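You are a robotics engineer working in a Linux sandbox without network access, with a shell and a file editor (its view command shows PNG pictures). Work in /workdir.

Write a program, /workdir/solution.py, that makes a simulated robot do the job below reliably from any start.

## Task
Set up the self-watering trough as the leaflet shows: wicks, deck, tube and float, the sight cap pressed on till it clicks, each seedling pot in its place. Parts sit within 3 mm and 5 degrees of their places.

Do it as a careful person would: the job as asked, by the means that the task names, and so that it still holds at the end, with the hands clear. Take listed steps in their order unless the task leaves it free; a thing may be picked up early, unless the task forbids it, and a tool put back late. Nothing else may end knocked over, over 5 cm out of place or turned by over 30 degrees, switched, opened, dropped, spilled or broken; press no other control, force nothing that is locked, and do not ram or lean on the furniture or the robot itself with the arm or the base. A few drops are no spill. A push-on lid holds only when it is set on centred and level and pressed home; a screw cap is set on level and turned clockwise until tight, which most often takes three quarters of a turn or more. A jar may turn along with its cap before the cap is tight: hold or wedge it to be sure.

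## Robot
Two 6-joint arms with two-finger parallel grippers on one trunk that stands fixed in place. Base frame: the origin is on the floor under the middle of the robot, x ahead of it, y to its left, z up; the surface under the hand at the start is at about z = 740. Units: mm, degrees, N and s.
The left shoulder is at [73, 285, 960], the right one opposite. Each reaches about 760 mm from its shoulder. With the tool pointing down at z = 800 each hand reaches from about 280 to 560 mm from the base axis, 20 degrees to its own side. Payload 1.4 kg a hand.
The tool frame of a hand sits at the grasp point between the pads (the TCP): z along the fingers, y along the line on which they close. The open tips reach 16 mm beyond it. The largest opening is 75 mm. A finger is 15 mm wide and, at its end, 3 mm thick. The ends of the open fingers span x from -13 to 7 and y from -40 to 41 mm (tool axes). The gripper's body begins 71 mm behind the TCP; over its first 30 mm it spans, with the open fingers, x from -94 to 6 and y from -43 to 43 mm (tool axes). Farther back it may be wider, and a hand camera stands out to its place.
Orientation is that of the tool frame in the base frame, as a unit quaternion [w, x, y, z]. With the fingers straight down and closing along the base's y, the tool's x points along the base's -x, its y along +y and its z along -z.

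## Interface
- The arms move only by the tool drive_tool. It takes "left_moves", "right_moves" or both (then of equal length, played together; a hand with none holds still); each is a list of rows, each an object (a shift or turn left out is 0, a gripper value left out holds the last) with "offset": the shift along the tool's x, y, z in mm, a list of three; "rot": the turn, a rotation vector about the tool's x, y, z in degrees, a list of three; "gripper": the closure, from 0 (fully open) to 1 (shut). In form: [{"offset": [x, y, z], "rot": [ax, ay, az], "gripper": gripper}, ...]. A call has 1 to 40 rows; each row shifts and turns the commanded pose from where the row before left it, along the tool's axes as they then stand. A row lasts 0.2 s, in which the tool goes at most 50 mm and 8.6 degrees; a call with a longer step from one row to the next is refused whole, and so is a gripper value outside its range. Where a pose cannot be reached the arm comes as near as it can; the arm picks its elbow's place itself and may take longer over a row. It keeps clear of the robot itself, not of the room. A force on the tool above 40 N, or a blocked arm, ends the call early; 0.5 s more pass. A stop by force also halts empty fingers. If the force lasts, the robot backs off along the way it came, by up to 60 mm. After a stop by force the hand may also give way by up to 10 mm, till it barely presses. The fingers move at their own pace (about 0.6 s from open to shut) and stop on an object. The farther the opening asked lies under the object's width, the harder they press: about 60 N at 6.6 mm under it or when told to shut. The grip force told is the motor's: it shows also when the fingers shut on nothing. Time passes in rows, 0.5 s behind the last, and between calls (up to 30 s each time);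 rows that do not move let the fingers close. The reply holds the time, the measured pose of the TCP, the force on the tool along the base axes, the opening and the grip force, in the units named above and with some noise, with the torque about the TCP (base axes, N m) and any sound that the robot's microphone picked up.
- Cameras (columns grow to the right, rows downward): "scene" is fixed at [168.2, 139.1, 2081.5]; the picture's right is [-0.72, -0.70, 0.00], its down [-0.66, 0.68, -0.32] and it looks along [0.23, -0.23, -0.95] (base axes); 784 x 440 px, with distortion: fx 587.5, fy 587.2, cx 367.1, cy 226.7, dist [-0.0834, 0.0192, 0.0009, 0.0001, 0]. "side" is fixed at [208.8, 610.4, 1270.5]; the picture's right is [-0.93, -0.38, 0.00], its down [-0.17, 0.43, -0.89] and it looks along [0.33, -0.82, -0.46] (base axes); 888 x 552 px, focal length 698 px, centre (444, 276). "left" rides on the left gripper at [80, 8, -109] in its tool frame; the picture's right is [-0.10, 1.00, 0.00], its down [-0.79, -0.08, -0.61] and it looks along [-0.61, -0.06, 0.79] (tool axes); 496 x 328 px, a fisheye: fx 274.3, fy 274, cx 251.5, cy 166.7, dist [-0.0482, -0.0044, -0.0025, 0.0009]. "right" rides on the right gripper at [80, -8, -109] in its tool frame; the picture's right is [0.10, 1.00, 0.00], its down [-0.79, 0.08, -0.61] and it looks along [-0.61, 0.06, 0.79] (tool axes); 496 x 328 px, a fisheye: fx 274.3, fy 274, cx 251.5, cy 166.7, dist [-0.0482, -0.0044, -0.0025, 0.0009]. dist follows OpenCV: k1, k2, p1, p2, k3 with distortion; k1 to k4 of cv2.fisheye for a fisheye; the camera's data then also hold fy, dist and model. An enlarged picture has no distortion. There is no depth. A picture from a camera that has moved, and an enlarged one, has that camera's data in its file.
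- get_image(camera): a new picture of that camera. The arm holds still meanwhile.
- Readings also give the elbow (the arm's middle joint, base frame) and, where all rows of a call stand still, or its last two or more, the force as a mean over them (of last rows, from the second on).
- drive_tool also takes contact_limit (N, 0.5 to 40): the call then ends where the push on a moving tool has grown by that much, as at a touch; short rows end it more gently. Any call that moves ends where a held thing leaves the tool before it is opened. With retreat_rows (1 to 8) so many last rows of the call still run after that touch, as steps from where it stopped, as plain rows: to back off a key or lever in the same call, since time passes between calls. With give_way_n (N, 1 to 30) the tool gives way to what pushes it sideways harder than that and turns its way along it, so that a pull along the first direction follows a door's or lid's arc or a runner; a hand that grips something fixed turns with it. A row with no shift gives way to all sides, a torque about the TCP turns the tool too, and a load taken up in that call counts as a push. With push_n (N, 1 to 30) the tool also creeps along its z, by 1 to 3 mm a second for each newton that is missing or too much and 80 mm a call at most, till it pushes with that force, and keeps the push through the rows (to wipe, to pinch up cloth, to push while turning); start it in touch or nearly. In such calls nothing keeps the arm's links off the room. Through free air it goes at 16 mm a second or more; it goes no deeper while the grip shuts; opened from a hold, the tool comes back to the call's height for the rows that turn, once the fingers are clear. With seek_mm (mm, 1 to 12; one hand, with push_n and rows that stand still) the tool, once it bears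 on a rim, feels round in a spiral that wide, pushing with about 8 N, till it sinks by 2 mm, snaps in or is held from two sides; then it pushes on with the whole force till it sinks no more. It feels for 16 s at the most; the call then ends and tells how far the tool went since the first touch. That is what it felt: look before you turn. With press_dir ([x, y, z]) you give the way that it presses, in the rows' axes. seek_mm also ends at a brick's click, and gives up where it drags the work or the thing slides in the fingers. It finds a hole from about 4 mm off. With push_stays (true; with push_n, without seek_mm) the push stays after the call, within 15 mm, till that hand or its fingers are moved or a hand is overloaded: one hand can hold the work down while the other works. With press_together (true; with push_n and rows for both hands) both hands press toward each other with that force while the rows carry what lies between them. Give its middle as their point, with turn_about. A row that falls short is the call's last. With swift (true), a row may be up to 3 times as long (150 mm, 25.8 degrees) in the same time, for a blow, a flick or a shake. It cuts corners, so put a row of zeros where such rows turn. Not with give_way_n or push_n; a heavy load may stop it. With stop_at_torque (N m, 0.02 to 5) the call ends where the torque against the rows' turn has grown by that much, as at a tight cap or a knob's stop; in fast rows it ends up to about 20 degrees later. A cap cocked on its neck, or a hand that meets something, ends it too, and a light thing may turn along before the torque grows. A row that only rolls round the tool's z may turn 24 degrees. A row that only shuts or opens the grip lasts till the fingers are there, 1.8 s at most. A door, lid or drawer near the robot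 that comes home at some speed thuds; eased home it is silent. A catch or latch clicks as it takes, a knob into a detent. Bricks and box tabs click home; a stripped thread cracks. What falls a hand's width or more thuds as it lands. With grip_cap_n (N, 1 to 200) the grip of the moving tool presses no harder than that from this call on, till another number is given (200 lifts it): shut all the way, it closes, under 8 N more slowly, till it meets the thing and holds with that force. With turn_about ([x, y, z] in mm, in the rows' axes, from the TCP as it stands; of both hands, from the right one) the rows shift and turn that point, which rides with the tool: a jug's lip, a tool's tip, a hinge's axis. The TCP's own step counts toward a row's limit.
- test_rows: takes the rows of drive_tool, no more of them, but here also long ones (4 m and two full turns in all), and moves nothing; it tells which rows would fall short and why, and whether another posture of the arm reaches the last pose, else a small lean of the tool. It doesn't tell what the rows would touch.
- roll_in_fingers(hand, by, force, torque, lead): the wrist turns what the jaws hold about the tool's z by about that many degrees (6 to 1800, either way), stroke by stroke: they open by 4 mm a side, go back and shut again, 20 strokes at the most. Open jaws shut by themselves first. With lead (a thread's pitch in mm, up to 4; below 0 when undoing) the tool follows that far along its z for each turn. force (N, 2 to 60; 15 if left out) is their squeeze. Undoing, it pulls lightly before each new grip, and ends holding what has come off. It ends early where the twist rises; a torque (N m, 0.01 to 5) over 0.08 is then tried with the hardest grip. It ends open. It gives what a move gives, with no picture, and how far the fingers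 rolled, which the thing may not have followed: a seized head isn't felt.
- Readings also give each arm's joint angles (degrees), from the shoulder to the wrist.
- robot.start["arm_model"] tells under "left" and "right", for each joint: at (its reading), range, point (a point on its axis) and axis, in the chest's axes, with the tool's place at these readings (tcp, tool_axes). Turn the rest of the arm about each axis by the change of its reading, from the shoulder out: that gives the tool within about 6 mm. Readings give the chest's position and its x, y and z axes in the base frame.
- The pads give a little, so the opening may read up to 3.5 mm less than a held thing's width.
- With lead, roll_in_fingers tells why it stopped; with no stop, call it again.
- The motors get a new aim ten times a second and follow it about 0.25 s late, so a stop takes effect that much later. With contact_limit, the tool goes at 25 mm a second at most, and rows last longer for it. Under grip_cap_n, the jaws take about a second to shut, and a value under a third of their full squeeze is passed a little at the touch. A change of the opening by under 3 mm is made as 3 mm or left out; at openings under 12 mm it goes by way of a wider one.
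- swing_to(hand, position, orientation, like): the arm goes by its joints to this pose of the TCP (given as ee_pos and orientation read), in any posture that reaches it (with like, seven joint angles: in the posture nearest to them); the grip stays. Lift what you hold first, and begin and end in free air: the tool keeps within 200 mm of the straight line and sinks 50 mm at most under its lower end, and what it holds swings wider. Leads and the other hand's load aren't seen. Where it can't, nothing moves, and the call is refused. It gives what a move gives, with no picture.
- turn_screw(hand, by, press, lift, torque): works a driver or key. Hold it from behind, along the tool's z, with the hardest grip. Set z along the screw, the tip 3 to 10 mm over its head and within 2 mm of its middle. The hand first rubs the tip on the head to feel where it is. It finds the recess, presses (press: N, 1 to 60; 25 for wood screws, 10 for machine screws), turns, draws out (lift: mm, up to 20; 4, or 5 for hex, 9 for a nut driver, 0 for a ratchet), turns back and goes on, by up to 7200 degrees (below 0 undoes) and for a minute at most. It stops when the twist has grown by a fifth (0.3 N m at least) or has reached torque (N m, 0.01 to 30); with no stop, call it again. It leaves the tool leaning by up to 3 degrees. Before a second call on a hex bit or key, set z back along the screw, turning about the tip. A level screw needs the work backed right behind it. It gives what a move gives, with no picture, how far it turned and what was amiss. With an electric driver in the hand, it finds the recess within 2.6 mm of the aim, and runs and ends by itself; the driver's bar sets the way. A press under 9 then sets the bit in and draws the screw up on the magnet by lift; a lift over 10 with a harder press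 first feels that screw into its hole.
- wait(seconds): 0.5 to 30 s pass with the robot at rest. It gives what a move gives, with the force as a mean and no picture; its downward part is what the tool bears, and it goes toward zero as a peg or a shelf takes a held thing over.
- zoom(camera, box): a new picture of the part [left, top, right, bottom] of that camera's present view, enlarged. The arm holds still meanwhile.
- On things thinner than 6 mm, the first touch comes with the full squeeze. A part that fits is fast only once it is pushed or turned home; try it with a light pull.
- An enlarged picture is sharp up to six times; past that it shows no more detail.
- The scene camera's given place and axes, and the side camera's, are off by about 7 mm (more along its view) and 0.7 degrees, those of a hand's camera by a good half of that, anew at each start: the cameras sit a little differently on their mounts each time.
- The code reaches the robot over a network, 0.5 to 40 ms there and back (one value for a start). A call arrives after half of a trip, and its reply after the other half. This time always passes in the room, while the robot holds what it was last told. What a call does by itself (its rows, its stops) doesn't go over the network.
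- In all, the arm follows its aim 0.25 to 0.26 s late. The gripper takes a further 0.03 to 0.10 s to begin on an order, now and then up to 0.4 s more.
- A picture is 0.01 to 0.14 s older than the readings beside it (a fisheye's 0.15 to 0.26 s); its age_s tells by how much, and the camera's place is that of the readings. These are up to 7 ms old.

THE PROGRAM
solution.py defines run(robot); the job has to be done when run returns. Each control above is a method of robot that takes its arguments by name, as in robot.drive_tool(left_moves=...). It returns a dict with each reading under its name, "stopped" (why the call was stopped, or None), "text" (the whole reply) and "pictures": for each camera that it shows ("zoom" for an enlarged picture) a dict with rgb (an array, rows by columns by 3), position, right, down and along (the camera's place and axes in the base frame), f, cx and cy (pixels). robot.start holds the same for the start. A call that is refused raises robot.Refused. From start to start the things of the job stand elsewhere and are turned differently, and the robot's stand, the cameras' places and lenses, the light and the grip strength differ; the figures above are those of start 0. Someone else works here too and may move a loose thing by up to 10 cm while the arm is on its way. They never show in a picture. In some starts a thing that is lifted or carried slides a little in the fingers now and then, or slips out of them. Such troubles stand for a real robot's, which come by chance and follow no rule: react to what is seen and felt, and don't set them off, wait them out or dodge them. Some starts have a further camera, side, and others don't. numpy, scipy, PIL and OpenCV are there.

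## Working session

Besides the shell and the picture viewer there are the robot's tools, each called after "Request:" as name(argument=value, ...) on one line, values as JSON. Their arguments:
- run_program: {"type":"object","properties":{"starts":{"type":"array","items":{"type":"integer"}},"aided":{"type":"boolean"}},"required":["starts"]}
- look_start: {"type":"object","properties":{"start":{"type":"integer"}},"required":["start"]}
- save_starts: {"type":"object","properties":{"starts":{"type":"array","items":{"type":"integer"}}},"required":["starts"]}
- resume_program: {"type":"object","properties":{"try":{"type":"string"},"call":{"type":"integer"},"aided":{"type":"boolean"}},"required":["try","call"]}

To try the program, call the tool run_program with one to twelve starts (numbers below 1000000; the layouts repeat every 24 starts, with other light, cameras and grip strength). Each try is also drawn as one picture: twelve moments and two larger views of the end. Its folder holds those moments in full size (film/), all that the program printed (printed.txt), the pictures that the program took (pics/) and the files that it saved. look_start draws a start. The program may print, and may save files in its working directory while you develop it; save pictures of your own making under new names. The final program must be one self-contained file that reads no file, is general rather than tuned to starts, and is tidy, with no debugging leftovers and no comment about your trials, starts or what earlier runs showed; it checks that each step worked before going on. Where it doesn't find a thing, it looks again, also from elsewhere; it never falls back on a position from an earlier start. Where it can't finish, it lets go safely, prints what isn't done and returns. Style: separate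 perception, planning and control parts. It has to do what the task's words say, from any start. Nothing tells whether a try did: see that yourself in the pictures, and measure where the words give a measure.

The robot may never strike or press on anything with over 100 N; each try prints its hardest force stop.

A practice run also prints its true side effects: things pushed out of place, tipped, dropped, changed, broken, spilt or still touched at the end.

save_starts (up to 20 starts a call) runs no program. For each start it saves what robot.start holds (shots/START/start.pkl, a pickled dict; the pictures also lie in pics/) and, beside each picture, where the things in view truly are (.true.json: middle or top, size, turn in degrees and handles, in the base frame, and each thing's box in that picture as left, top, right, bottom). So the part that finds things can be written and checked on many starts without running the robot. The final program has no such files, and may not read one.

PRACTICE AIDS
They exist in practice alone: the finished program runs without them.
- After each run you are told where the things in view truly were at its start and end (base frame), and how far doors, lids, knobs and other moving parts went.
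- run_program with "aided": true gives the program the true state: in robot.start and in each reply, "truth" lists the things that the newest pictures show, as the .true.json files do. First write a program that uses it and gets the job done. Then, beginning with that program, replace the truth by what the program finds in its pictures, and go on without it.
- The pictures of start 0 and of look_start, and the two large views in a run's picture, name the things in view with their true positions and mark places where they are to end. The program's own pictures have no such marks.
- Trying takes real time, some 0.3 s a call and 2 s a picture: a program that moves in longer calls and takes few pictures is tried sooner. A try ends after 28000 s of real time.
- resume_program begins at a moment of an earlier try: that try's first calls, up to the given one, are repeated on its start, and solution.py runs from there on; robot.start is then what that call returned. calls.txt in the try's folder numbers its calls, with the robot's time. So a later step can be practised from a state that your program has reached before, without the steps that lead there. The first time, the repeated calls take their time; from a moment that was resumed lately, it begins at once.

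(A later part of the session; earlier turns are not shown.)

```bash
cd /workdir; python3 dev/t60.py $(ls -d runs/056*) 2>&1 | tail -20; n=$(grep -n "take .*sight cap" runs/056_start122421/out.txt | head -1 | cut -d: -f1); tail -n +$n runs/056_start122421/out.txt | grep -v "^  m\|settle" | cut -c1-170 | head -120
```

```text
  way,tilt (0, 20) [1]
  way,tilt (0, 35) [1, 1]
  way,tilt (0, 40) [1, 1]
  way,tilt (180, 5) [2]
  way,tilt (180, 10) [1, 1]
  way,tilt (180, 15) [3, 1, 1, 1, 1]
  way,tilt (180, 20) [1, 1, 3, 1, 1, 1, 1, 1, 1, 1, 1, 1, 1, 1, 1, 1, 1, 1, 1, 1]
  way,tilt (180, 25) [2, 1]
  way,tilt (180, 30) [1, 1, 1, 1, 1, 1, 1, 1]
  way,tilt (180, 35) [1, 1, 1, 1, 1, 1, 1]
  way,tilt (180, 40) [1, 1, 3, 1, 1, 1, 3, 1]
  way,tilt (180, 55) [1, 3, 1, 1, 1, 3]
sight cap
  way,tilt (0, 50) [1]
  way,tilt (0, 55) [1, 1, 1, 1, 1, 1, 1, 1, 1, 1, 1, 1, 1, 1, 1, 1]
  way,tilt (0, 60) [1, 1, 1, 1, 1, 2, 1, 1, 1, 1, 1, 1, 2]
  way,tilt (0, 65) [1, 1, 1, 1, 4, 1, 1, 1, 1, 1, 1, 4, 1, 1, 1, 1, 1, 1, 2]
  way,tilt (0, 70) [1, 1, 1, 1, 1, 1, 1, 1, 1, 1, 1, 1]
  way,tilt (90, 60) [2]
  way,tilt (270, 65) [1]
take [c206 577s] sight cap right az -9 tilt 30 at [ 671. -254.  764.] w 50 play 7.857142857142858
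   take c226 -> None gap 53.8 slip [ 0.87  1.55  0.   -0.   -0.   60.95]
CHECKPOINT 226 advance
set_down [c230 622s] az 16 tilt 6 at [ 447. -353.  792.] gap 53.8
release [c233 627s] F [-0.9  0.   0.1]
CHECKPOINT 235 advance
approach [c235 631s] sight cap right az -90 tilt -30 at [ 448. -358.  764.] -> az -11 tilt 60 at [ 584. -236.  843.] seat
take [c237 637s] sight cap right az -90 tilt -28 at [ 444. -358.  763.] w 26.5 play 7.0
   take c247 -> None gap 25.9 slip [-0.38 -0.    0.3  -0.   -0.08  0.06]
CHECKPOINT 247 advance
insert [c249 662s] az -11 tilt 64 at [ 585. -237.  874.] drop 0 gap 25.9
   look_in c253 -> None rel [-0.1   0.3  27.71] off 0.50 lean 0.2
   lower c254 -> True to 20 w0 rel [ 0.54 -0.51 20.12] off 0.63 lean 0.2 F [-0.3  0.1  1.3]
   look_in c258 -> None rel [ 3.18  0.67 11.58] off 3.23 lean 14.9
   look_in c262 -> None rel [ 1.98 -1.   11.73] off 2.15 lean 15.4
   bear c264 -> None load [-0.69  0.13 -1.  ] miss [1.73 1.26 1.26] turn [-0.25 -0.15  0.2 ] F [ 1.2 -0.3  1.5]
   bear c265 -> None load [-0.3   0.05 -3.  ] miss [2.45 0.98 6.47] turn [ 0.07 -0.52  0.46] F [-0.9 -0.3  4.8]
   look_in c266 -> None rel [2.54 1.04 7.41] off 2.74 lean 0.9
   look_in c271 -> None rel [ 6.35 -0.87 16.07] off 6.33 lean 14.5
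   look_in c275 -> None rel [ 8.93 -1.66 15.23] off 8.97 lean 13.8
   bear c277 -> None load [-0.69  0.13 -1.  ] miss [7.21 2.44 9.45] turn [-0.43 -1.98  0.62] F [1.  0.6 4.4]
   bear c278 -> None load [-0.3   0.05 -3.  ] miss [3.25 2.73 6.19] turn [-0.02 -0.76  0.46] F [-0.9 -0.7  6.1]
   look_in c279 -> None rel [3.16 2.79 6.83] off 4.22 lean 1.1
   look_in c284 -> None rel [ 0.26  1.08 11.41] off 1.17 lean 15.1
   look_in c286 -> None rel [ 2.03  0.87 12.9 ] off 2.16 lean 14.8
   bear c288 -> None load [-0.69  0.13 -1.  ] miss [1.   1.44 1.34] turn [-0.16  0.02  0.12] F [ 1.2 -0.3  1. ]
   bear c289 -> None load [-0.3   0.05 -3.  ] miss [3.02 0.28 6.3 ] turn [ 0.32 -0.78  0.44] F [-1.1 -0.1  5.2]
   look_in c290 -> None rel [2.65 0.07 7.17] off 2.60 lean 1.3
   look_in c295 -> None rel [ 6.12 -1.24 13.04] off 6.00 lean 13.9
   look_in c296 -> None rel [ 5.77 -1.31 12.98] off 5.61 lean 13.5
   bear c298 -> None load [-0.69  0.13 -1.  ] miss [1.78 0.01 0.86] turn [-0.07  0.1  -0.09] F [-1.2  0.5  1.7]
   bear c299 -> None load [-0.3   0.05 -3.  ] miss [4.61 0.63 6.18] turn [-0.06 -0.7   0.08] F [-0.5 -0.4  4.5]
   look_in c300 -> None rel [4.48 0.36 7.38] off 4.33 lean 2.1
!! Trouble: the sight cap doesn't go in
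CHECKPOINT 301 advance
survey [c302 879s] 
   survey c306 -> None []
insert [c309 900s] az -10 tilt 64 at [ 590. -237.  875.] drop 0 gap 25.9
   look_in c312 -> None rel [ 0.65 -0.61 29.33] off 0.44 lean 0.1
   lower c313 -> True to 20 w0 rel [ 1.22 -0.76 18.2 ] off 1.07 lean 0.1 F [-0.1  0.  -0.2]
   look_in c317 -> None rel [ 6.43  0.88 15.8 ] off 6.19 lean 13.4
   look_in c320 -> None rel [ 3.16  0.09 12.92] off 2.90 lean 13.9
   bear c322 -> None load [-0.69  0.12 -1.  ] miss [-0.35  1.24  0.67] turn [-0.33 -0.07  0.22] F [-0.4 -0.4  0.9]
   bear c323 -> None load [-0.3   0.05 -3.  ] miss [ 2.29 -0.18  6.29] turn [-0.   -0.75  0.34] F [-1.4  0.2  4.8]
   look_in c324 -> None rel [ 2.31 -0.13  7.42] off 2.16 lean 1.9
   look_in c328 -> None rel [ 4.77 -0.67 12.42] off 4.54 lean 14.0
   look_in c329 -> None rel [ 4.59 -0.6  12.46] off 4.33 lean 14.0
   bear c331 -> None load [-0.69  0.12 -1.  ] miss [-1.1   0.33  1.54] turn [-0.19  0.09 -0.08] F [-1.3  0.1  1.8]
   bear c332 -> None load [-0.3   0.05 -3.  ] miss [1.61 1.17 6.29] turn [-0.29 -0.9  -0.03] F [-0.5 -0.2  5.5]
   look_in c333 -> None rel [1.46 0.96 7.39] off 1.64 lean 2.4
   look_in c338 -> None rel [ 4.11  0.8  14.84] off 3.89 lean 13.8
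   look_in c342 -> None rel [ 1.85 -1.21 12.02] off 1.97 lean 13.8
   bear c344 -> None load [-0.69  0.12 -1.  ] miss [0.8  0.87 1.  ] turn [-0.31 -0.5   0.11] F [ 1.8 -0.7  1.8]
   bear c345 -> None load [-0.3   0.05 -3.  ] miss [2.57 1.06 6.08] turn [-0.31 -0.89  0.11] F [-1.7  0.6  6. ]
   look_in c346 -> None rel [2.27 1.01 7.21] off 2.36 lean 2.2
   look_in c350 -> None rel [ 6.3  -0.06 11.64] off 5.92 lean 12.9
   look_in c353 -> None rel [ 6.56 -0.45 13.9 ] off 6.09 lean 12.9
   bear c355 -> None load [-0.69  0.12 -1.  ] miss [1.28 0.64 0.68] turn [-0.28 -0.12  0.03] F [ 0.5 -0.3  1.2]
   bear c356 -> None load [-0.3   0.05 -3.  ] miss [ 3.72 -0.03  6.35] turn [-0.31 -0.87  0.24] F [-2.1 -0.4  5.2]
   look_in c357 -> None rel [ 3.72 -0.12  7.14] off 3.48 lean 3.0
!! Trouble: the sight cap doesn't go in
CHECKPOINT 358 advance
survey [c359 1103s] 
   survey c363 -> None []
set_down [c366 1121s] az 0 tilt -24 at [ 379. -400.  794.] gap 25.9
release [c370 1129s] F [-0.2  0.4  2.2]
CHECKPOINT 372 advance
approach [c372 1133s] sight cap right az -0 tilt -30 at [ 383. -400.  764.] -> az -10 tilt 58 at [ 590. -236.  843.] seat
take [c374 1136s] sight cap right az -0 tilt -26 at [ 385. -402.  764.] w 26.5 play 7.0
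   take c385 -> None gap 25.9 slip [-0.66 -0.   -0.41  0.    0.08  0.2 ]
CHECKPOINT 385 advance
insert [c387 1165s] az -11 tilt 63 at [ 591. -238.  875.] drop 0 gap 25.9
   look_in c392 -> None rel [ 1.92  1.4  29.98] off 1.92 lean 0.1
   lower c393 -> True to 20 w0 rel [-0.75  0.73 21.78] off 1.60 lean 0.2 F [-0.4 -0.3 -0.1]
   look_in c397 -> None rel [ 1.7   0.19 12.16] off 1.41 lean 14.4
   look_in c400 -> None rel [ 3.52 -0.26 12.57] off 3.20 lean 13.6
   bear c402 -> None load [-0.69  0.13 -1.  ] miss [1.28 1.12 1.35] turn [-0.42 -0.47  0.2 ] F [-0.3 -1.1  1.4]
   bear c403 -> None load [-0.29  0.05 -3.  ] miss [2.61 0.59 7.48] turn [-0.18 -0.79  0.6 ] F [-0.3 -0.7  5. ]
   look_in c404 -> None rel [2.73 0.62 8.4 ] off 2.60 lean 2.4
   look_in c409 -> None rel [ 4.53 -1.59 12.67] off 4.42 lean 13.5
   look_in c411 -> None rel [ 4.28 -1.65 12.9 ] off 4.17 lean 13.4
   bear c413 -> None load [-0.69  0.13 -1.  ] miss [1.87 1.68 1.61] turn [-0.1  -0.5   0.33] F [0.1 0.2 2.5]
   bear c414 -> None load [-0.29  0.05 -3.  ] miss [2.35 1.72 7.56] turn [ 0.02 -1.04  0.44] F [0.1 0.6 5.5]
   look_in c415 -> None rel [2.33 1.5  8.41] off 2.62 lean 2.9
   look_in c420 -> None rel [ 2.27 -0.76 14.39] off 2.04 lean 14.2
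   look_in c421 -> None rel [ 2.38 -0.85 14.34] off 2.20 lean 14.3
   bear c423 -> None load [-0.69  0.13 -1.  ] miss [-0.93  1.39  1.54] turn [-0.16  0.1  -0.04] F [-1.  -0.6  1.3]
   bear c424 -> None load [-0.29  0.05 -3.  ] miss [1.06 1.03 7.4 ] turn [-0.47 -0.72  0.46] F [-0.8  0.   5.2]
   look_in c425 -> None rel [0.94 1.08 8.3 ] off 1.39 lean 2.1
   look_in c430 -> None rel [ 4.76 -0.76 10.25] off 4.45 lean 13.1
   look_in c434 -> None rel [ 6.91 -0.93 13.72] off 6.35 lean 11.9
   bear c436 -> None load [-0.69  0.13 -1.  ] miss [1.33 2.08 1.34] turn [-0.57 -0.56  0.14] F [0.2 0.6 1.7]
   bear c437 -> None load [-0.29  0.05 -3.  ] miss [1.95 0.58 6.72] turn [-0.01 -0.77  0.32] F [-0.3  0.2  5.5]
   look_in c438 -> None rel [2.   0.25 7.65] off 1.71 lean 3.4
!! Trouble: the sight cap doesn't go in
CHECKPOINT 439 advance
survey [c440 1342s] 
   survey c444 -> None []
insert [c446 1360s] az -12 tilt 64 at [ 594. -238.  875.] drop 0 gap 25.9
   look_in c451 -> None rel [ 2.1   1.4  29.65] off 2.06 lean 0.6
   look_in c453 -> None rel [ 1.18 -1.25 29.11] off 0.93 lean 0.0
   lower c454 -> True to 20 w0 rel [-0.57  1.09 20.35] off 1.81 lean 0.3 F [ 0.9 -0.6  0.2]
   look_in c458 -> None rel [ 4.62  0.43 15.12] off 4.21 lean 13.0
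   look_in c462 -> None rel [ 2.1  -1.35 11.74] off 2.17 lean 13.6
   bear c464 -> None load [-0.69  0.14 -1.  ] miss [1.87 0.82 1.54] turn [-0.26 -0.42  0.5 ] F [-0.4 -0.6  3. ]
   bear c465 -> None load [-0.29  0.06 -3.  ] miss [ 3.52 -0.43  6.66] turn [ 0.37 -0.74  0.4 ] F [-2.  -0.2  5.1]
   look_in c466 -> None rel [ 3.18 -0.39  7.51] off 2.98 lean 2.5
   look_in c469 -> None rel [ 4.45  0.05 13.99] off 4.00 lean 13.2
   look_in c472 -> None rel [ 4.94 -0.55 13.47] off 4.50 lean 12.7
   bear c474 -> None load [-0.69  0.14 -1.  ] miss [1.68 0.74 1.52] turn [-0.16 -0.19  0.76] F [-0.1  0.2  2. ]
   bear c475 -> None load [-0.29  0.06 -3.  ] miss [ 2.92 -0.57  6.91] turn [ 0.07 -0.82  1.03] F [-1.4 -1.   5.4]
   look_in c476 -> None rel [ 3.01 -0.74  7.84] off 2.83 lean 3.1
   look_in c481 -> None rel [ 2.21 -0.36 12.6 ] off 1.81 lean 13.3
   look_in c482 -> None rel [ 2.1  -0.31 12.75] off 1.68 lean 13.4
   bear c484 -> None load [-0.69  0.14 -1.  ] miss [1.05 0.48 1.55] turn [-0.2  -0.22  0.22] F [-0.2  0.9  2.2]
   bear c485 -> None load [-0.29  0.06 -3.  ] miss [2.79 0.86 6.67] turn [-0.34 -1.16  0.42] F [-0.8  0.3  4.1]
   look_in c486 -> None rel [2.61 0.85 7.6 ] off 2.52 lean 3.2
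   look_in c490 -> None rel [ 5.97 -0.79 12.31] off 5.56 lean 12.8
   look_in c491 -> None rel [ 6.05 -0.83 12.34] off 5.61 lean 12.5
   bear c493 -> None load [-0.69  0.14 -1.  ] miss [0.99 0.8  1.05] turn [-0.32 -0.25 -0.04] F [-0.1  1.   1.9]
```

```bash
cd /workdir; cat > dev/t61.py <<'E'
import sys,re
for r in sys.argv[1:]:
    L=open(r+'/out.txt').read().split('\n'); kind=None; out=[]
    for i,l in enumerate(L):
        m=re.match(r'take \[.*?\] (.*?) (left|right) az',l)
        if m: kind=m.group(1)
        if l.startswith('insert') and kind in('tube','sight cap'): out.append('\n '+kind+' '+l[l.index(']')+1:l.index('drop')])
        m=re.search(r'bear c\d+ -> None load \[(.*?)\] miss \[(.*?)\]',l)
        if m and m.group(1).split()[-1].startswith('-3'):
            nxt=next(x for x in L[i:] if 'look_in' in x)
            out.append('\n      load '+m.group(1)+' -> '+nxt[nxt.index('rel'):])
    print(r,''.join(out))
E
python3 dev/t61.py runs/056_start{690759,938745,849771,159439,335910}
```

```text
runs/056_start690759 
 tube  az 10 tilt 22 at [ 567. -227.  878.] 
      load -0.3  -0.05 -3.   -> rel [-1.62 -0.97 32.4 ] off 1.99 lean 0.4
 sight cap  az 10 tilt 60 at [ 560. -228.  880.] 
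      load -0.3  -0.05 -3.   -> rel [1.69 0.35 6.94] off 1.72 lean 1.1
      load -0.3  -0.05 -3.   -> rel [-2.33 -0.89  0.48] off 2.49 lean 0.6
runs/056_start938745 
 tube  az 20 tilt 22 at [487. -94. 880.] 
      load -0.28 -0.1  -3.   -> rel [-1.04 -1.03 33.  ] off 1.45 lean 0.5
 sight cap  az -40 tilt 54 at [486. -87. 879.] 
      load -0.23  0.2  -3.   -> rel [ 2.01 -0.85  7.87] off 2.15 lean 0.9
      load -0.23  0.2  -3.   -> rel [-1.85  1.49  1.59] off 2.38 lean 0.4
runs/056_start849771 
 tube  az -0 tilt 9 at [ 544. -288.  879.] 
      load -0.3 -0.  -3.  -> rel [-1.63  0.82 28.77] off 1.83 lean 0.6
 sight cap  az -20 tilt 54 at [ 533. -283.  882.] 
      load -0.28  0.1  -3.   -> rel [ 5.96 -0.26  8.46] off 5.95 lean 1.9
      load -0.28  0.1  -3.   -> rel [ 5.39 -0.85  7.94] off 5.44 lean 1.3
      load -0.28  0.1  -3.   -> rel [5.63 0.47 7.86] off 5.63 lean 1.1
      load -0.28  0.1  -3.   -> rel [ 5.3  -0.61  7.55] off 5.32 lean 1.1
 sight cap  az -21 tilt 55 at [ 533. -283.  875.] 
      load -0.28  0.1  -3.   -> rel [ 4.12 -0.21  7.8 ] off 4.08 lean 1.1
      load -0.28  0.1  -3.   -> rel [ 5.21 -0.37  7.73] off 5.16 lean 1.8
      load -0.28  0.1  -3.   -> rel [ 3.67 -1.18  8.23] off 3.80 lean 1.7
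      load -0.28  0.1  -3.   -> rel [ 3.83 -0.76  7.74] off 3.83 lean 1.7
 sight cap  az -10 tilt 34 at [ 535. -285.  879.] 
      load -0.3   0.05 -3.   -> rel [ 2.09 -0.36  8.8 ] off 2.14 lean 1.0
      load -0.3   0.05 -3.   -> rel [-0.98 -0.49  1.73] off 1.11 lean 0.6
runs/056_start159439 
 tube  az 10 tilt 29 at [ 610. -232.  879.] 
      load -0.3  -0.05 -3.   -> rel [-1.9  -0.95 30.15] off 2.19 lean 0.3
 sight cap  az 10 tilt 55 at [ 604. -234.  880.] 
      load -0.3  -0.05 -3.   -> rel [-3.08 -0.8   1.01] off 3.18 lean 0.6
runs/056_start335910 
 tube  az 0 tilt 35 at [641. 338. 876.] 
      load -0.3 -0.  -3.  -> rel [-2.4   0.68 30.28] off 2.35 lean 0.9
 sight cap  az 0 tilt 60 at [636. 337. 875.] 
      load -0.3 -0.  -3.  -> rel [ 6.02 -0.51  8.43] off 6.10 lean 1.0
      load -0.3 -0.  -3.  -> rel [5.12 0.21 8.4 ] off 5.17 lean 0.7
      load -0.3 -0.  -3.  -> rel [-0.17 -0.07  1.21] off 0.17 lean 1.0
```

```bash
cd /workdir/dev; cat > e_tmp.py <<'E'
from ed import *
between('i_handle.py', '    def hook(self, hand, seat, gate):', '    def press(self, hand, seat):', '''    def hook(self, hand, seat, gate):
        """Works a part through a snug opening: its low side catches the rim, and it is righted against that.

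        The cap is drawn straight to the tube's rim; the tube is rubbed from side to side over the deck's hole.
        """
        thing, ahead = hand.held, heading(hand.pose[:3, 2] - hand.pose[:3, 0])
        ways = [direction(ahead + turn) for turn in (0, 180, 90, -90)]
        poses = np.array([self.leaning(hand, seat, way, way, 0, gate, 15) for way in ways])
        way = ways[np.argmin(hold_costs(self.planner.room(), hand.arm, poses, hand.gap, 5) + (0, 1, 3, 3))]
        clear = way if thing.kind is CAP else -way      # the cap goes round its rim, the tube inside
        at, foot = functools.partial(self.leaning, hand, seat, way, clear), thing.local[:3, 3]
        side, against = np.cross(UP, way), -0.7 * clear
        for out, over in ((3, 1), (4.5, 0), (2, 0.5), (6, -1)):
            for _ in range(2):
                hand.settle(at(out, gate + 6, 15), 0.8, 3, foot)
                self.look_in(hand, seat)
            hand.go(at(out, gate + over, 15), step=3, touching=True)
            if thing.kind is CAP:
                catching = [(at(0, gate + over, 15), 0 * UP), (at(1 - out, gate + over - 0.5, 15), against)]
                righting = [(at(-2, gate - 1, 10), against - UP), (at(-2, gate - 3, 5), against - 2 * UP)]
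            else:
                rubs = ((out - 1, 1, 2.5), (out - 2, 1.5, -2.5), (0, 2, 2), (-1, 2, -1.5))
                catching = [(at(out, gate - 1, 15), -0.5 * UP),
                            *[(shifted(at(off, gate - down, 15), aside * side), -UP) for off, down, aside in rubs],
                            (at(-2, gate - 2, 15), against - UP)]
                righting = [(at(-2, gate - 3, 10), against - UP), (at(-2, gate - 4, 5), against - 2 * UP)]
            hand.bear(catching, foot)
            hand.bear(righting + [(at(-1, gate - 6, 0), -0.3 * clear - 3 * UP)], foot)
            self.look_in(hand, seat)
            if seat.height(thing) < gate - 3 and seat.offset(thing) < 7 and seat.lean(thing) < 6:
                return
            hand.go(shifted(hand.pose, (gate + 7 - seat.height(thing)) * UP))
        raise Trouble(f"the {thing.kind.name} doesn't go in")

''')
E
python3 e_tmp.py; cd ..; python3 dev/build.py; python3 dev/lint.py
python3 - <<'E'
s=open('dev/x_hook.py').read()
s=s.replace("    hand.bear(catch, foot)","""    if variant=='far':
        catch=[(at(0, gate + over, 15), 0 * UP), (at(-3.5, gate + over - 0.5, 15), -1.5 * clear)]
        right=[(at(-3, gate - 1, 10), -1.5 * clear - UP), (at(-3, gate - 3, 5), -1.5 * clear - 2 * UP), (at(-2, gate - 6, 0), -0.7 * clear - 3 * UP)]
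    hand.bear(catch, foot)""")
s=s[:s.index('VARIANTS=(')]+"VARIANTS=('old','far'); PLAN=((3,1),(4.5,0),(2,0.5),(6,-1),(3,1))\n"
open('dev/x_hook.py','w').write(s)
E
python3 dev/build.py dev/log.py runs/056_start122421/ck247 dev/x_hook.py
```

```text
2567 lines; longest 120 triple blanks 0
```

Request:
resume_program(try="056_start122421", call=247)

```text
start 122421: the program ran to its end; ended at 519 s after 132 calls; force stops 0; side effects: wt dome is still touched; picture: runs/057_start122421/film.png
truly, at the start (base frame, mm): watering trough middle [588.0, -140.0, 771.0], turned -90.0 degrees; clay wick middle [478.0, -48.0, 758.0], turned 115.0 degrees; clay wick middle [326.0, -171.0, 758.0], turned -164.0 degrees; clay wick middle [573.0, -304.0, 758.0], turned 23.0 degrees; pot deck middle [499.0, 184.0, 754.0], turned 117.0 degrees; level tube middle [681.0, -329.0, 775.0], turned 58.0 degrees; level float middle [383.0, -123.0, 789.0], turned -98.0 degrees; pink seedling pot middle [491.0, -125.0, 787.0], turned 131.0 degrees; yellow seedling pot middle [411.0, -281.0, 787.0], turned 139.0 degrees; blue seedling pot middle [423.0, -519.0, 787.0], turned -42.0 degrees; sight cap middle [669.0, -257.0, 755.0], turned -118.0 degrees; parts block middle [389.0, -80.0, 748.0], turned -98.0 degrees; filter screen middle [488.0, -565.0, 757.0], turned -90.0 degrees
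truly, at the end (base frame, mm): watering trough middle [588.0, -140.0, 771.0], turned -90.0 degrees; clay wick middle [588.0, -101.0, 766.0], turned 94.0 degrees; clay wick middle [588.0, -181.0, 766.0], turned 176.0 degrees; clay wick middle [588.0, -42.0, 766.0], turned -48.0 degrees; pot deck middle [587.0, -140.0, 804.0], turned -90.0 degrees; level tube middle [588.0, -238.0, 783.0], turned 74.0 degrees; level float middle [588.0, -238.0, 792.0], turned -127.0 degrees; pink seedling pot middle [491.0, -125.0, 787.0], turned 131.0 degrees; yellow seedling pot middle [411.0, -281.0, 787.0], turned 139.0 degrees; blue seedling pot middle [423.0, -519.0, 787.0], turned -42.0 degrees; sight cap middle [590.0, -239.0, 853.0], turned -180.0 degrees; trough leaflet middle [848.0, -185.0, 873.0], turned -93.0 degrees; parts block middle [389.0, -81.0, 748.0], turned -98.0 degrees; filter bowl middle [583.0, -580.0, 767.0], turned -90.0 degrees; filter screen middle [488.0, -565.0, 757.0], turned -90.0 degrees; plant carton back bottom flap middle [382.0, 620.0, 751.0], turned to 0.0 degrees (shut 90.0, open 0.0)
truly, parts that move: plant carton back bottom flap turns from 90 (shut) to 0 (open) degrees: 0 at the start, 0 to 0 on the way, 0 at the end; plant carton right bottom flap turns from 90 (shut) to 0 (open) degrees: -0 at the start, -0 to -0 on the way, -0 at the end; plant carton right wall turns from 90 (shut) to 0 (open) degrees: 2 at the start, 2 to 2 on the way, 2 at the end
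```

```bash
cd /workdir; grep "##" runs/057*/out.txt
```

```text
## old 3 1 False along 3.7 side 1.0 up -0.0 Fz 3.3
## far 3 1 True along -2.0 side -0.1 up -7.8 Fz 3.9
## old 4.5 0 True along -1.9 side 0.2 up -8.3 Fz 4.1
## far 4.5 0 True along -3.5 side 0.5 up -8.5 Fz 3.5
## old 2 0.5 True along -2.4 side 0.5 up -8.1 Fz 3.9
## far 2 0.5 True along -3.4 side 0.4 up -8.6 Fz 3.2
## old 6 -1 False along 1.8 side 1.5 up -1.4 Fz 4.5
## far 6 -1 True along -3.5 side 0.3 up -8.5 Fz 2.5
## old 3 1 True along 0.0 side -0.2 up -8.4 Fz 4.4
## far 3 1 True along -2.3 side 0.2 up -9.0 Fz 4.2
```

```bash
cd /workdir/dev; cat > e_tmp.py <<'E'
from ed import *
between('i_handle.py', '    def leaning(self, hand', '    def press(self, hand, seat):', '''    def leaning(self, hand, seat, way, clear, out, over, lean):
        """The tool's pose that leans the held part one `way`, its foot `over` the snug rim and `out` toward `clear`."""
        foot = seat.pose[:3, 3] + out * clear + (seat.snug + over) * UP
        return self.holding_at(hand, frame(rot(np.cross(UP, way) * lean * DEG), foot))

    @staticmethod
    def cap_strokes(at, clear, over, firm):
        """Two runs of (pose, force): the leaning cap is drawn against the tube's rim, and righted there."""
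        past, pull = (3.2, -1.5 * clear) if firm else (2, -0.7 * clear)
        return ([(at(0, over, 15), 0 * UP), (at(-past, over - 0.5, 15), pull)],
                [(at(-past, -1, 10), pull - UP), (at(-past, -3, 5), pull - 2 * UP),
                 (at(1 - past, -6, 0), 0.45 * pull - 3 * UP)])

    @staticmethod
    def tube_strokes(at, clear, out):
        """Two runs of (pose, force): the leaning tube is rubbed from side to side into the deck's hole, and righted."""
        pull, side = -0.7 * clear, np.cross(clear, UP)
        rubs = [(shifted(at(off, over, 15), aside * side), -UP)
                for off, over, aside in ((out - 1, -1, 2.5), (out - 2, -1.5, -2.5), (0, -2, 2), (-1, -2, -1.5))]
        return ([(at(out, -1, 15), -0.5 * UP), *rubs, (at(-2, -2, 15), pull - UP)],
                [(at(-2, -3, 10), pull - UP), (at(-2, -4, 5), pull - 2 * UP), (at(-1, -6, 0), 0.45 * pull - 3 * UP)])

    def hook(self, hand, seat, gate):
        """Works a part through a snug opening: its low side catches the rim, and it is righted against that."""
        thing, ahead = hand.held, heading(hand.pose[:3, 2] - hand.pose[:3, 0])
        ways = [direction(ahead + turn) for turn in (0, 180, 90, -90)]
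        poses = np.array([self.leaning(hand, seat, way, way, 0, 0, 15) for way in ways])
        way = ways[np.argmin(hold_costs(self.planner.room(), hand.arm, poses, hand.gap, 5) + (0, 1, 3, 3))]
        clear = way if thing.kind is CAP else -way      # the cap goes round its rim, the tube inside
        at, foot = functools.partial(self.leaning, hand, seat, way, clear), thing.local[:3, 3]
        for n, (out, over) in enumerate(((3, 1), (4.5, 0), (2, 0.5), (6, -1))):
            for _ in range(2):
                hand.settle(at(out, 6, 15), 0.8, 3, foot)
                self.look_in(hand, seat)
            hand.go(at(out, over, 15), step=3, touching=True)
            runs = self.cap_strokes(at, clear, over, n > 0) if thing.kind is CAP else self.tube_strokes(at, clear, out)
            for stages in runs:
                hand.bear(stages, foot)
            self.look_in(hand, seat)
            if seat.height(thing) < gate - 3 and seat.offset(thing) < 7 and seat.lean(thing) < 6:
                return
            hand.go(shifted(hand.pose, (gate + 7 - seat.height(thing)) * UP))
        raise Trouble(f"the {thing.kind.name} doesn't go in")

''')
E
python3 e_tmp.py; cd ..; python3 dev/build.py; python3 dev/lint.py; grep -n "leaning(" solution.py; grep -v "^  m\|settle" runs/056_start690759/out.txt | grep -n -B28 -A6 "wick doesn't go in" | cut -c1-170
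```

```text
2572 lines; longest 120 triple blanks 0
2321:    def leaning(self, hand, seat, way, clear, out, over, lean):
2347:        poses = np.array([self.leaning(hand, seat, way, way, 0, 0, 15) for way in ways])
28-   lower c59 -> True to 4 w0 rel [1.3  0.51 4.82] off 1.38 lean 0.2 F [4.1 0.7 0.2]
29-   lower c60 -> True to 0 w0 rel [1.25 0.21 2.07] off 1.26 lean 0.2 F [-0.2 -0.1  0.3]
30-release [c60 226s] F [-0.2 -0.1  0.3]
31-   sits c64 -> True wick rel [ 0.14  0.02 -0.06] off 0.14 lean 0.7
32-CHECKPOINT 64 advance
33-approach [c64 233s] wick left az -60 tilt 40 at [487.   0. 776.] -> az -10 tilt 40 at [575. -28. 788.] seat
34-sight [c64 233s] wick
35-   find_fingers c67 -> True left
36-take [c70 251s] wick left az -50 tilt 40 at [487.  -1. 776.] w 14 play 7.0
37-   take c78 -> None gap 13.3 slip [ 2.76  0.    3.44 -0.21 -0.44 49.62]
38-CHECKPOINT 78 advance
39-insert [c80 274s] az -10 tilt 40 at [570. -28. 846.] drop 7 gap 13.3
40-   look_in c85 -> None rel [-0.47 -0.47 14.8 ] off 0.56 lean 0.5
41-   lower c86 -> False to 4 w0 rel [ 1.2  -0.63  8.43] off 1.38 lean 0.3 F [ 2.5 -1.7  0.1]
42-   look_in c87 -> None rel [-11.57  -1.88  11.38] off 11.79 lean 1.7
43-   lower c89 -> False to 3 w2.0 rel [ 3.79 -2.82  9.27] off 4.69 lean 0.9 F [-0.9  0.4  1.1]
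44-   look_in c90 -> None rel [ 3.76 -2.74 12.08] off 4.59 lean 1.3
45-   look_in c95 -> None rel [ 2.39  0.12 15.19] off 2.26 lean 0.5
46-   look_in c98 -> None rel [-0.58  0.29 12.58] off 0.74 lean 0.1
47-   lower c99 -> False to 4 w0 rel [ 3.02 -2.29 10.01] off 3.74 lean 1.2 F [ 0.9 -0.5  0.7]
48-   look_in c100 -> None rel [ 2.54 -3.3  12.49] off 4.13 lean 1.4
49-   lower c101 -> False to 3 w3.0 rel [ 5.21 -0.88 10.27] off 5.20 lean 1.3 F [-4.8  3.2  1.1]
50-   look_in c102 -> None rel [ 5.86 -2.53 11.87] off 6.29 lean 1.8
51-   look_in c106 -> None rel [ 1.31  0.06 16.26] off 1.16 lean 0.2
52-   lower c107 -> False to 4 w0 rel [ 3.25 -1.13 10.92] off 3.36 lean 0.7 F [-0.3  1.7  0.9]
53-   look_in c108 -> None rel [ 3.68 -2.19 11.91] off 4.21 lean 1.0
54-   lower c109 -> False to 3 w4.0 rel [ 3.89 -0.11 10.42] off 3.79 lean 1.1 F [-1.1  0.   1.7]
55-   look_in c110 -> None rel [ 5.31 -0.82 11.74] off 5.27 lean 1.5
56:!! Trouble: the wick doesn't go in
57-CHECKPOINT 111 advance
58-survey [c113 381s] 
59-   survey c117 -> None []
60-insert [c120 410s] az -29 tilt 37 at [591. -26. 845.] drop 4 gap 13.3
61-   look_in c125 -> None rel [-0.46 -0.69  9.76] off 0.89 lean 0.1
62-   lower c126 -> True to 4 w0 rel [ 0.1  -0.86  5.3 ] off 0.87 lean 0.2 F [ 2.6 -1.8 -0.1]
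```

```bash
cd /workdir; cp -r src cache/src_058; python3 dev/build.py dev/log.py
```

```text
(no output)
```

Request:
run_program(starts=[519682,140432,606899,22524,57620,84568])

```text
start 519682: the program ran to its end; ended at 601 s after 386 calls; force stops 0; side effects: none; picture: runs/058_start519682/film.png
truly, at the start (base frame, mm): watering trough middle [622.0, -101.0, 771.0], turned 120.0 degrees; clay wick middle [656.0, 110.0, 758.0], turned -166.0 degrees; clay wick middle [390.0, -123.0, 758.0], turned 3.0 degrees; clay wick middle [369.0, -294.0, 758.0], turned -87.0 degrees; pot deck middle [539.0, 251.0, 754.0], turned -173.0 degrees; level tube middle [498.0, 92.0, 775.0], turned -72.0 degrees; level float middle [467.0, -161.0, 789.0], turned -80.0 degrees; pink seedling pot middle [456.0, -295.0, 787.0], turned -76.0 degrees; yellow seedling pot middle [452.0, -457.0, 787.0], turned -145.0 degrees; blue seedling pot middle [537.0, -339.0, 787.0], turned 37.0 degrees; sight cap middle [712.0, -318.0, 755.0], turned -94.0 degrees; address label middle [563.0, 440.0, 815.0], turned -90.0 degrees; plant carton right bottom flap middle [436.0, 635.0, 744.0], turned to -0.0 degrees (shut 90.0, open 0.0); label feeder middle [589.0, 440.0, 777.0], turned -90.0 degrees; valve wheel middle [448.0, -565.0, 753.0], turned -90.0 degrees; plant carton back bottom flap middle [432.0, 670.0, 751.0], turned to 0.0 degrees (shut 90.0, open 0.0)
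truly, at the end (base frame, mm): watering trough middle [622.0, -101.0, 771.0], turned 120.0 degrees; clay wick middle [670.0, -186.0, 766.0], turned 176.0 degrees; clay wick middle [602.0, -67.0, 766.0], turned -7.0 degrees; clay wick middle [642.0, -136.0, 766.0], turned -55.0 degrees; pot deck middle [621.0, -102.0, 804.0], turned 120.0 degrees; level tube middle [574.0, -16.0, 783.0], turned -75.0 degrees; level float middle [573.0, -15.0, 792.0], turned -71.0 degrees; pink seedling pot middle [670.0, -188.0, 812.0], turned -17.0 degrees; yellow seedling pot middle [642.0, -137.0, 812.0], turned -155.0 degrees; blue seedling pot middle [602.0, -67.0, 812.0], turned 57.0 degrees; sight cap middle [574.0, -16.0, 835.0], turned -173.0 degrees; plant carton right bottom flap middle [436.0, 635.0, 744.0], turned to -0.0 degrees (shut 90.0, open 0.0); plant carton back bottom flap middle [432.0, 670.0, 751.0], turned to 0.0 degrees (shut 90.0, open 0.0); valve wheel middle [448.0, -565.0, 753.0], turned -90.0 degrees
truly, parts that move: plant carton right bottom flap turns from 90 (shut) to 0 (open) degrees: -0 at the start, -0 to -0 on the way, -0 at the end; plant carton back bottom flap turns from 90 (shut) to 0 (open) degrees: 0 at the start, 0 to 0 on the way, 0 at the end; plant carton right wall turns from 90 (shut) to 0 (open) degrees: 2 at the start, 2 to 2 on the way, 2 at the end; plant carton right top flap turns from 90 (shut) to 0 (open) degrees: -0 at the start, -0 to -0 on the way, -0 at the end
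The trough is set up.

start 140432: the program ran to its end; ended at 538 s after 360 calls; force stops 0; side effects: none; picture: runs/058_start140432/film.png
truly, at the start (base frame, mm): watering trough middle [655.0, -66.0, 771.0], turned -83.0 degrees; clay wick middle [533.0, -176.0, 758.0], turned 1.0 degrees; clay wick middle [569.0, -94.0, 758.0], turned -131.0 degrees; clay wick middle [539.0, 110.0, 758.0], turned -37.0 degrees; pot deck middle [564.0, 192.0, 754.0], turned -6.0 degrees; level tube middle [570.0, -155.0, 775.0], turned -91.0 degrees; level float middle [451.0, -108.0, 789.0], turned -92.0 degrees; pink seedling pot middle [500.0, -375.0, 787.0], turned -45.0 degrees; yellow seedling pot middle [518.0, -273.0, 787.0], turned 25.0 degrees; blue seedling pot middle [393.0, -332.0, 787.0], turned -22.0 degrees; sight cap middle [432.0, -224.0, 755.0], turned 86.0 degrees; parts block middle [452.0, -65.0, 748.0], turned -92.0 degrees; valve wheel middle [448.0, -565.0, 753.0], turned -90.0 degrees; filter screen middle [538.0, -515.0, 757.0], turned -90.0 degrees
truly, at the end (base frame, mm): watering trough middle [655.0, -66.0, 771.0], turned -83.0 degrees; clay wick middle [650.0, -27.0, 766.0], turned 1.0 degrees; clay wick middle [643.0, 31.0, 766.0], turned -103.0 degrees; clay wick middle [661.0, -105.0, 766.0], turned -69.0 degrees; pot deck middle [655.0, -67.0, 804.0], turned -83.0 degrees; level tube middle [668.0, -164.0, 783.0], turned -99.0 degrees; level float middle [668.0, -164.0, 792.0], turned -109.0 degrees; pink seedling pot middle [644.0, 30.0, 812.0], turned 5.0 degrees; yellow seedling pot middle [651.0, -26.0, 812.0], turned 28.0 degrees; blue seedling pot middle [660.0, -106.0, 812.0], turned -3.0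 degrees; sight cap middle [668.0, -164.0, 835.0], turned -169.0 degrees; valve wheel middle [448.0, -565.0, 753.0], turned -90.0 degrees; plant carton right bottom flap middle [436.0, 635.0, 744.0], turned to -0.0 degrees (shut 90.0, open 0.0)
truly, parts that move: plant carton back bottom flap turns from 90 (shut) to 0 (open) degrees: 0 at the start, 0 to 0 on the way, 0 at the end; plant carton right bottom flap turns from 90 (shut) to 0 (open) degrees: -0 at the start, -0 to -0 on the way, -0 at the end
The trough is set up.

start 606899: the program ran to its end; ended at 528 s after 334 calls; force stops 0; side effects: none; picture: runs/058_start606899/film.png
truly, at the start (base frame, mm): watering trough middle [546.0, -180.0, 771.0], turned 88.0 degrees; clay wick middle [391.0, -94.0, 758.0], turned 85.0 degrees; clay wick middle [465.0, 238.0, 758.0], turned 3.0 degrees; clay wick middle [426.0, -262.0, 758.0], turned -135.0 degrees; pot deck middle [501.0, 134.0, 754.0], turned 3.0 degrees; level tube middle [466.0, -296.0, 775.0], turned -97.0 degrees; level float middle [327.0, -215.0, 789.0], turned -89.0 degrees; pink seedling pot middle [417.0, -203.0, 787.0], turned -122.0 degrees; yellow seedling pot middle [464.0, -372.0, 787.0], turned -154.0 degrees; blue seedling pot middle [319.0, -365.0, 787.0], turned -77.0 degrees; sight cap middle [393.0, -449.0, 755.0], turned 2.0 degrees; parts block middle [326.0, -172.0, 748.0], turned -89.0 degrees; address label middle [463.0, 390.0, 815.0], turned -90.0 degrees; filter screen middle [438.0, -565.0, 757.0], turned -90.0 degrees; label feeder middle [489.0, 390.0, 777.0], turned -90.0 degrees
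truly, at the end (base frame, mm): watering trough middle [546.0, -180.0, 771.0], turned 88.0 degrees; clay wick middle [544.0, -221.0, 766.0], turned 75.0 degrees; clay wick middle [547.0, -140.0, 766.0], turned -57.0 degrees; clay wick middle [543.0, -278.0, 766.0], turned -35.0 degrees; pot deck middle [545.0, -181.0, 804.0], turned 88.0 degrees; level tube middle [550.0, -82.0, 783.0], turned -77.0 degrees; level float middle [550.0, -83.0, 792.0], turned -79.0 degrees; pink seedling pot middle [542.0, -279.0, 812.0], turned 159.0 degrees; yellow seedling pot middle [544.0, -222.0, 812.0], turned -85.0 degrees; blue seedling pot middle [548.0, -141.0, 812.0], turned 23.0 degrees; sight cap middle [550.0, -82.0, 835.0], turned 124.0 degrees; plant carton back bottom flap middle [332.0, 620.0, 751.0], turned to 0.0 degrees (shut 90.0, open 0.0); plant carton right bottom flap middle [336.0, 585.0, 744.0], turned to -0.0 degrees (shut 90.0, open 0.0); valve wheel middle [348.0, -615.0, 753.0], turned -90.0 degrees; pressure gauge middle [358.0, -700.0, 755.0], turned -65.0 degrees; plant carton front bottom flap middle [332.0, 770.0, 742.0], turned to 0.0 degrees (shut 90.0, open 0.0)
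truly, parts that move: plant carton back bottom flap turns from 90 (shut) to 0 (open) degrees: 0 at the start, 0 to 0 on the way, 0 at the end; plant carton right bottom flap turns from 90 (shut) to 0 (open) degrees: -0 at the start, -0 to -0 on the way, -0 at the end; plant carton front bottom flap turns from 90 (shut) to 0 (open) degrees: 0 at the start, 0 to 0 on the way, 0 at the end; plant carton right wall turns from 90 (shut) to 0 (open) degrees: 2 at the start, 2 to 2 on the way, 2 at the end; plant carton right top flap turns from 90 (shut) to 0 (open) degrees: -0 at the start, -0 to -0 on the way, -0 at the end
The trough is set up.

start 22524: the program ran to its end; ended at 498 s after 332 calls; force stops 0; side effects: none; picture: runs/058_start22524/film.png
truly, at the start (base frame, mm): watering trough middle [513.0, -136.0, 771.0], turned -104.0 degrees; clay wick middle [398.0, -176.0, 758.0], turned 13.0 degrees; clay wick middle [270.0, -131.0, 758.0], turned 141.0 degrees; clay wick middle [374.0, -381.0, 758.0], turned -171.0 degrees; pot deck middle [401.0, 221.0, 754.0], turned -42.0 degrees; level tube middle [369.0, -227.0, 775.0], turned -43.0 degrees; level float middle [308.0, -113.0, 789.0], turned -90.0 degrees; pink seedling pot middle [470.0, -370.0, 787.0], turned 148.0 degrees; yellow seedling pot middle [274.0, -292.0, 787.0], turned -142.0 degrees; blue seedling pot middle [656.0, -424.0, 787.0], turned 7.0 degrees; sight cap middle [391.0, -97.0, 755.0], turned 165.0 degrees; parts block middle [308.0, -70.0, 748.0], turned -90.0 degrees; filter screen middle [388.0, -515.0, 757.0], turned -90.0 degrees; valve wheel middle [298.0, -565.0, 753.0], turned -90.0 degrees; filter bowl middle [483.0, -530.0, 767.0],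 turned -90.0 degrees; address label middle [413.0, 440.0, 815.0], turned -90.0 degrees
truly, at the end (base frame, mm): watering trough middle [513.0, -136.0, 771.0], turned -104.0 degrees; clay wick middle [503.0, -175.0, 766.0], turned -4.0 degrees; clay wick middle [536.0, -41.0, 766.0], turned 81.0 degrees; clay wick middle [522.0, -97.0, 766.0], turned -151.0 degrees; pot deck middle [512.0, -136.0, 804.0], turned -104.0 degrees; level tube middle [490.0, -231.0, 783.0], turned -54.0 degrees; level float middle [489.0, -231.0, 792.0], turned -125.0 degrees; pink seedling pot middle [534.0, -42.0, 812.0], turned -145.0 degrees; yellow seedling pot middle [521.0, -96.0, 812.0], turned -162.0 degrees; blue seedling pot middle [504.0, -174.0, 812.0], turned -62.0 degrees; sight cap middle [490.0, -231.0, 835.0], turned 143.0 degrees; plant carton right bottom flap middle [286.0, 635.0, 744.0], turned to -0.0 degrees (shut 90.0, open 0.0); valve wheel middle [298.0, -565.0, 753.0], turned -90.0 degrees; plant carton back bottom flap middle [282.0, 670.0, 751.0], turned to 0.0 degrees (shut 90.0, open 0.0); pressure gauge middle [308.0, -650.0, 755.0], turned -65.0 degrees; address label middle [413.0, 440.0, 815.0], turned -90.0 degrees
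truly, parts that move: plant carton right bottom flap turns from 90 (shut) to 0 (open) degrees: -0 at the start, -0 to -0 on the way, -0 at the end; plant carton back bottom flap turns from 90 (shut) to 0 (open) degrees: 0 at the start, 0 to 0 on the way, 0 at the end; plant carton right wall turns from 90 (shut) to 0 (open) degrees: 2 at the start, 2 to 2 on the way, 2 at the end
The trough is set up.

start 57620: the program ran to its end; ended at 788 s after 521 calls; force stops 0; side effects: none; picture: runs/058_start57620/film.png
truly, at the start (base frame, mm): watering trough middle [664.0, -156.0, 771.0], turned -90.0 degrees; clay wick middle [594.0, -330.0, 758.0], turned -98.0 degrees; clay wick middle [557.0, -286.0, 758.0], turned -83.0 degrees; clay wick middle [396.0, -383.0, 758.0], turned 105.0 degrees; pot deck middle [516.0, 127.0, 754.0], turned 120.0 degrees; level tube middle [399.0, -340.0, 775.0], turned 23.0 degrees; level float middle [459.0, -228.0, 789.0], turned -84.0 degrees; pink seedling pot middle [539.0, -118.0, 787.0], turned 166.0 degrees; yellow seedling pot middle [574.0, -208.0, 787.0], turned -84.0 degrees; blue seedling pot middle [473.0, -416.0, 787.0], turned 105.0 degrees; sight cap middle [365.0, -165.0, 755.0], turned 104.0 degrees; parts block middle [454.0, -185.0, 748.0], turned -84.0 degrees; address label middle [563.0, 340.0, 815.0], turned -90.0 degrees; filter screen middle [538.0, -615.0, 757.0], turned -90.0 degrees
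truly, at the end (base frame, mm): watering trough middle [664.0, -156.0, 771.0], turned -90.0 degrees; clay wick middle [664.0, -195.0, 766.0], turned -98.0 degrees; clay wick middle [662.0, -253.0, 766.0], turned -82.0 degrees; clay wick middle [664.0, -116.0, 766.0], turned 84.0 degrees; pot deck middle [663.0, -156.0, 804.0], turned 90.0 degrees; level tube middle [427.0, -597.0, 775.0], turned -5.0 degrees; level float middle [459.0, -228.0, 789.0], turned -84.0 degrees; pink seedling pot middle [520.0, -346.0, 787.0], turned 146.0 degrees; yellow seedling pot middle [574.0, -208.0, 787.0], turned -84.0 degrees; blue seedling pot middle [473.0, -416.0, 787.0], turned 105.0 degrees; sight cap middle [365.0, -165.0, 755.0], turned 104.0 degrees; plant carton back bottom flap middle [432.0, 570.0, 751.0], turned to 0.0 degrees (shut 90.0, open 0.0); plant carton right bottom flap middle [436.0, 535.0, 744.0], turned to -0.0 degrees (shut 90.0, open 0.0)
truly, parts that move: plant carton back bottom flap turns from 90 (shut) to 0 (open) degrees: 0 at the start, 0 to 0 on the way, 0 at the end; plant carton right bottom flap turns from 90 (shut) to 0 (open) degrees: -0 at the start, -0 to -0 on the way, -0 at the end; plant carton right wall turns from 90 (shut) to 0 (open) degrees: 2 at the start, 2 to 2 on the way, 2 at the end
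Trouble: the tube doesn't go in
Trouble: the tube doesn't go in
Trouble: the tube doesn't go in
Trouble: the tube doesn't go in
Trouble: the tube doesn't go in
Trouble: the tube doesn't go in
Trouble: the tube doesn't go in
Not done: tube, float, sight cap, yellow pot, pink pot, blue pot

start 84568: the program ran to its end; ended at 468 s after 313 calls; force stops 0; side effects: none; picture: runs/058_start84568/film.png
truly, at the start (base frame, mm): watering trough middle [523.0, -150.0, 771.0], turned -87.0 degrees; clay wick middle [231.0, -172.0, 758.0], turned -25.0 degrees; clay wick middle [380.0, -97.0, 758.0], turned 170.0 degrees; clay wick middle [250.0, -220.0, 758.0], turned -100.0 degrees; pot deck middle [405.0, 130.0, 754.0], turned -136.0 degrees; level tube middle [330.0, -303.0, 775.0], turned 180.0 degrees; level float middle [321.0, -168.0, 789.0], turned -92.0 degrees; pink seedling pot middle [416.0, -433.0, 787.0], turned -54.0 degrees; yellow seedling pot middle [544.0, -382.0, 787.0], turned 28.0 degrees; blue seedling pot middle [413.0, -259.0, 787.0], turned 29.0 degrees; sight cap middle [406.0, -181.0, 755.0], turned 123.0 degrees; parts block middle [323.0, -125.0, 748.0], turned -92.0 degrees; filter screen middle [388.0, -565.0, 757.0], turned -90.0 degrees; address label middle [413.0, 390.0, 815.0], turned -90.0 degrees; label feeder middle [439.0, 390.0, 777.0], turned -90.0 degrees; filter bowl middle [483.0, -580.0, 767.0], turned -90.0 degrees
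truly, at the end (base frame, mm): watering trough middle [523.0, -150.0, 771.0], turned -87.0 degrees; clay wick middle [521.0, -110.0, 766.0], turned -83.0 degrees; clay wick middle [518.0, -53.0, 766.0], turned 172.0 degrees; clay wick middle [525.0, -190.0, 766.0], turned -163.0 degrees; pot deck middle [522.0, -151.0, 804.0], turned -87.0 degrees; level tube middle [528.0, -248.0, 783.0], turned -170.0 degrees; level float middle [528.0, -248.0, 792.0], turned -111.0 degrees; pink seedling pot middle [516.0, -52.0, 812.0], turned 27.0 degrees; yellow seedling pot middle [520.0, -112.0, 812.0], turned 99.0 degrees; blue seedling pot middle [525.0, -192.0, 812.0], turned 80.0 degrees; sight cap middle [528.0, -248.0, 835.0], turned -140.0 degrees; plant carton back bottom flap middle [282.0, 620.0, 751.0], turned to 0.0 degrees (shut 90.0, open 0.0); plant carton right bottom flap middle [286.0, 585.0, 744.0], turned to -0.0 degrees (shut 90.0, open 0.0); valve wheel middle [298.0, -615.0, 753.0], turned -90.0 degrees; pressure gauge middle [308.0, -700.0, 755.0], turned -65.0 degrees; plant carton back wall middle [376.0, 620.0, 751.0], turned to 178.0 degrees (shut 90.0, open 0.0)
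truly, parts that move: plant carton back bottom flap turns from 90 (shut) to 0 (open) degrees: 0 at the start, 0 to 0 on the way, 0 at the end; plant carton right bottom flap turns from 90 (shut) to 0 (open) degrees: -0 at the start, -0 to -0 on the way, -0 at the end; plant carton right wall turns from 90 (shut) to 0 (open) degrees: 2 at the start, 2 to 2 on the way, 2 at the end; plant carton back wall turns from 90 (shut) to 0 (open) degrees: 178 at the start, 178 to 178 on the way, 178 at the end
The trough is set up.
```

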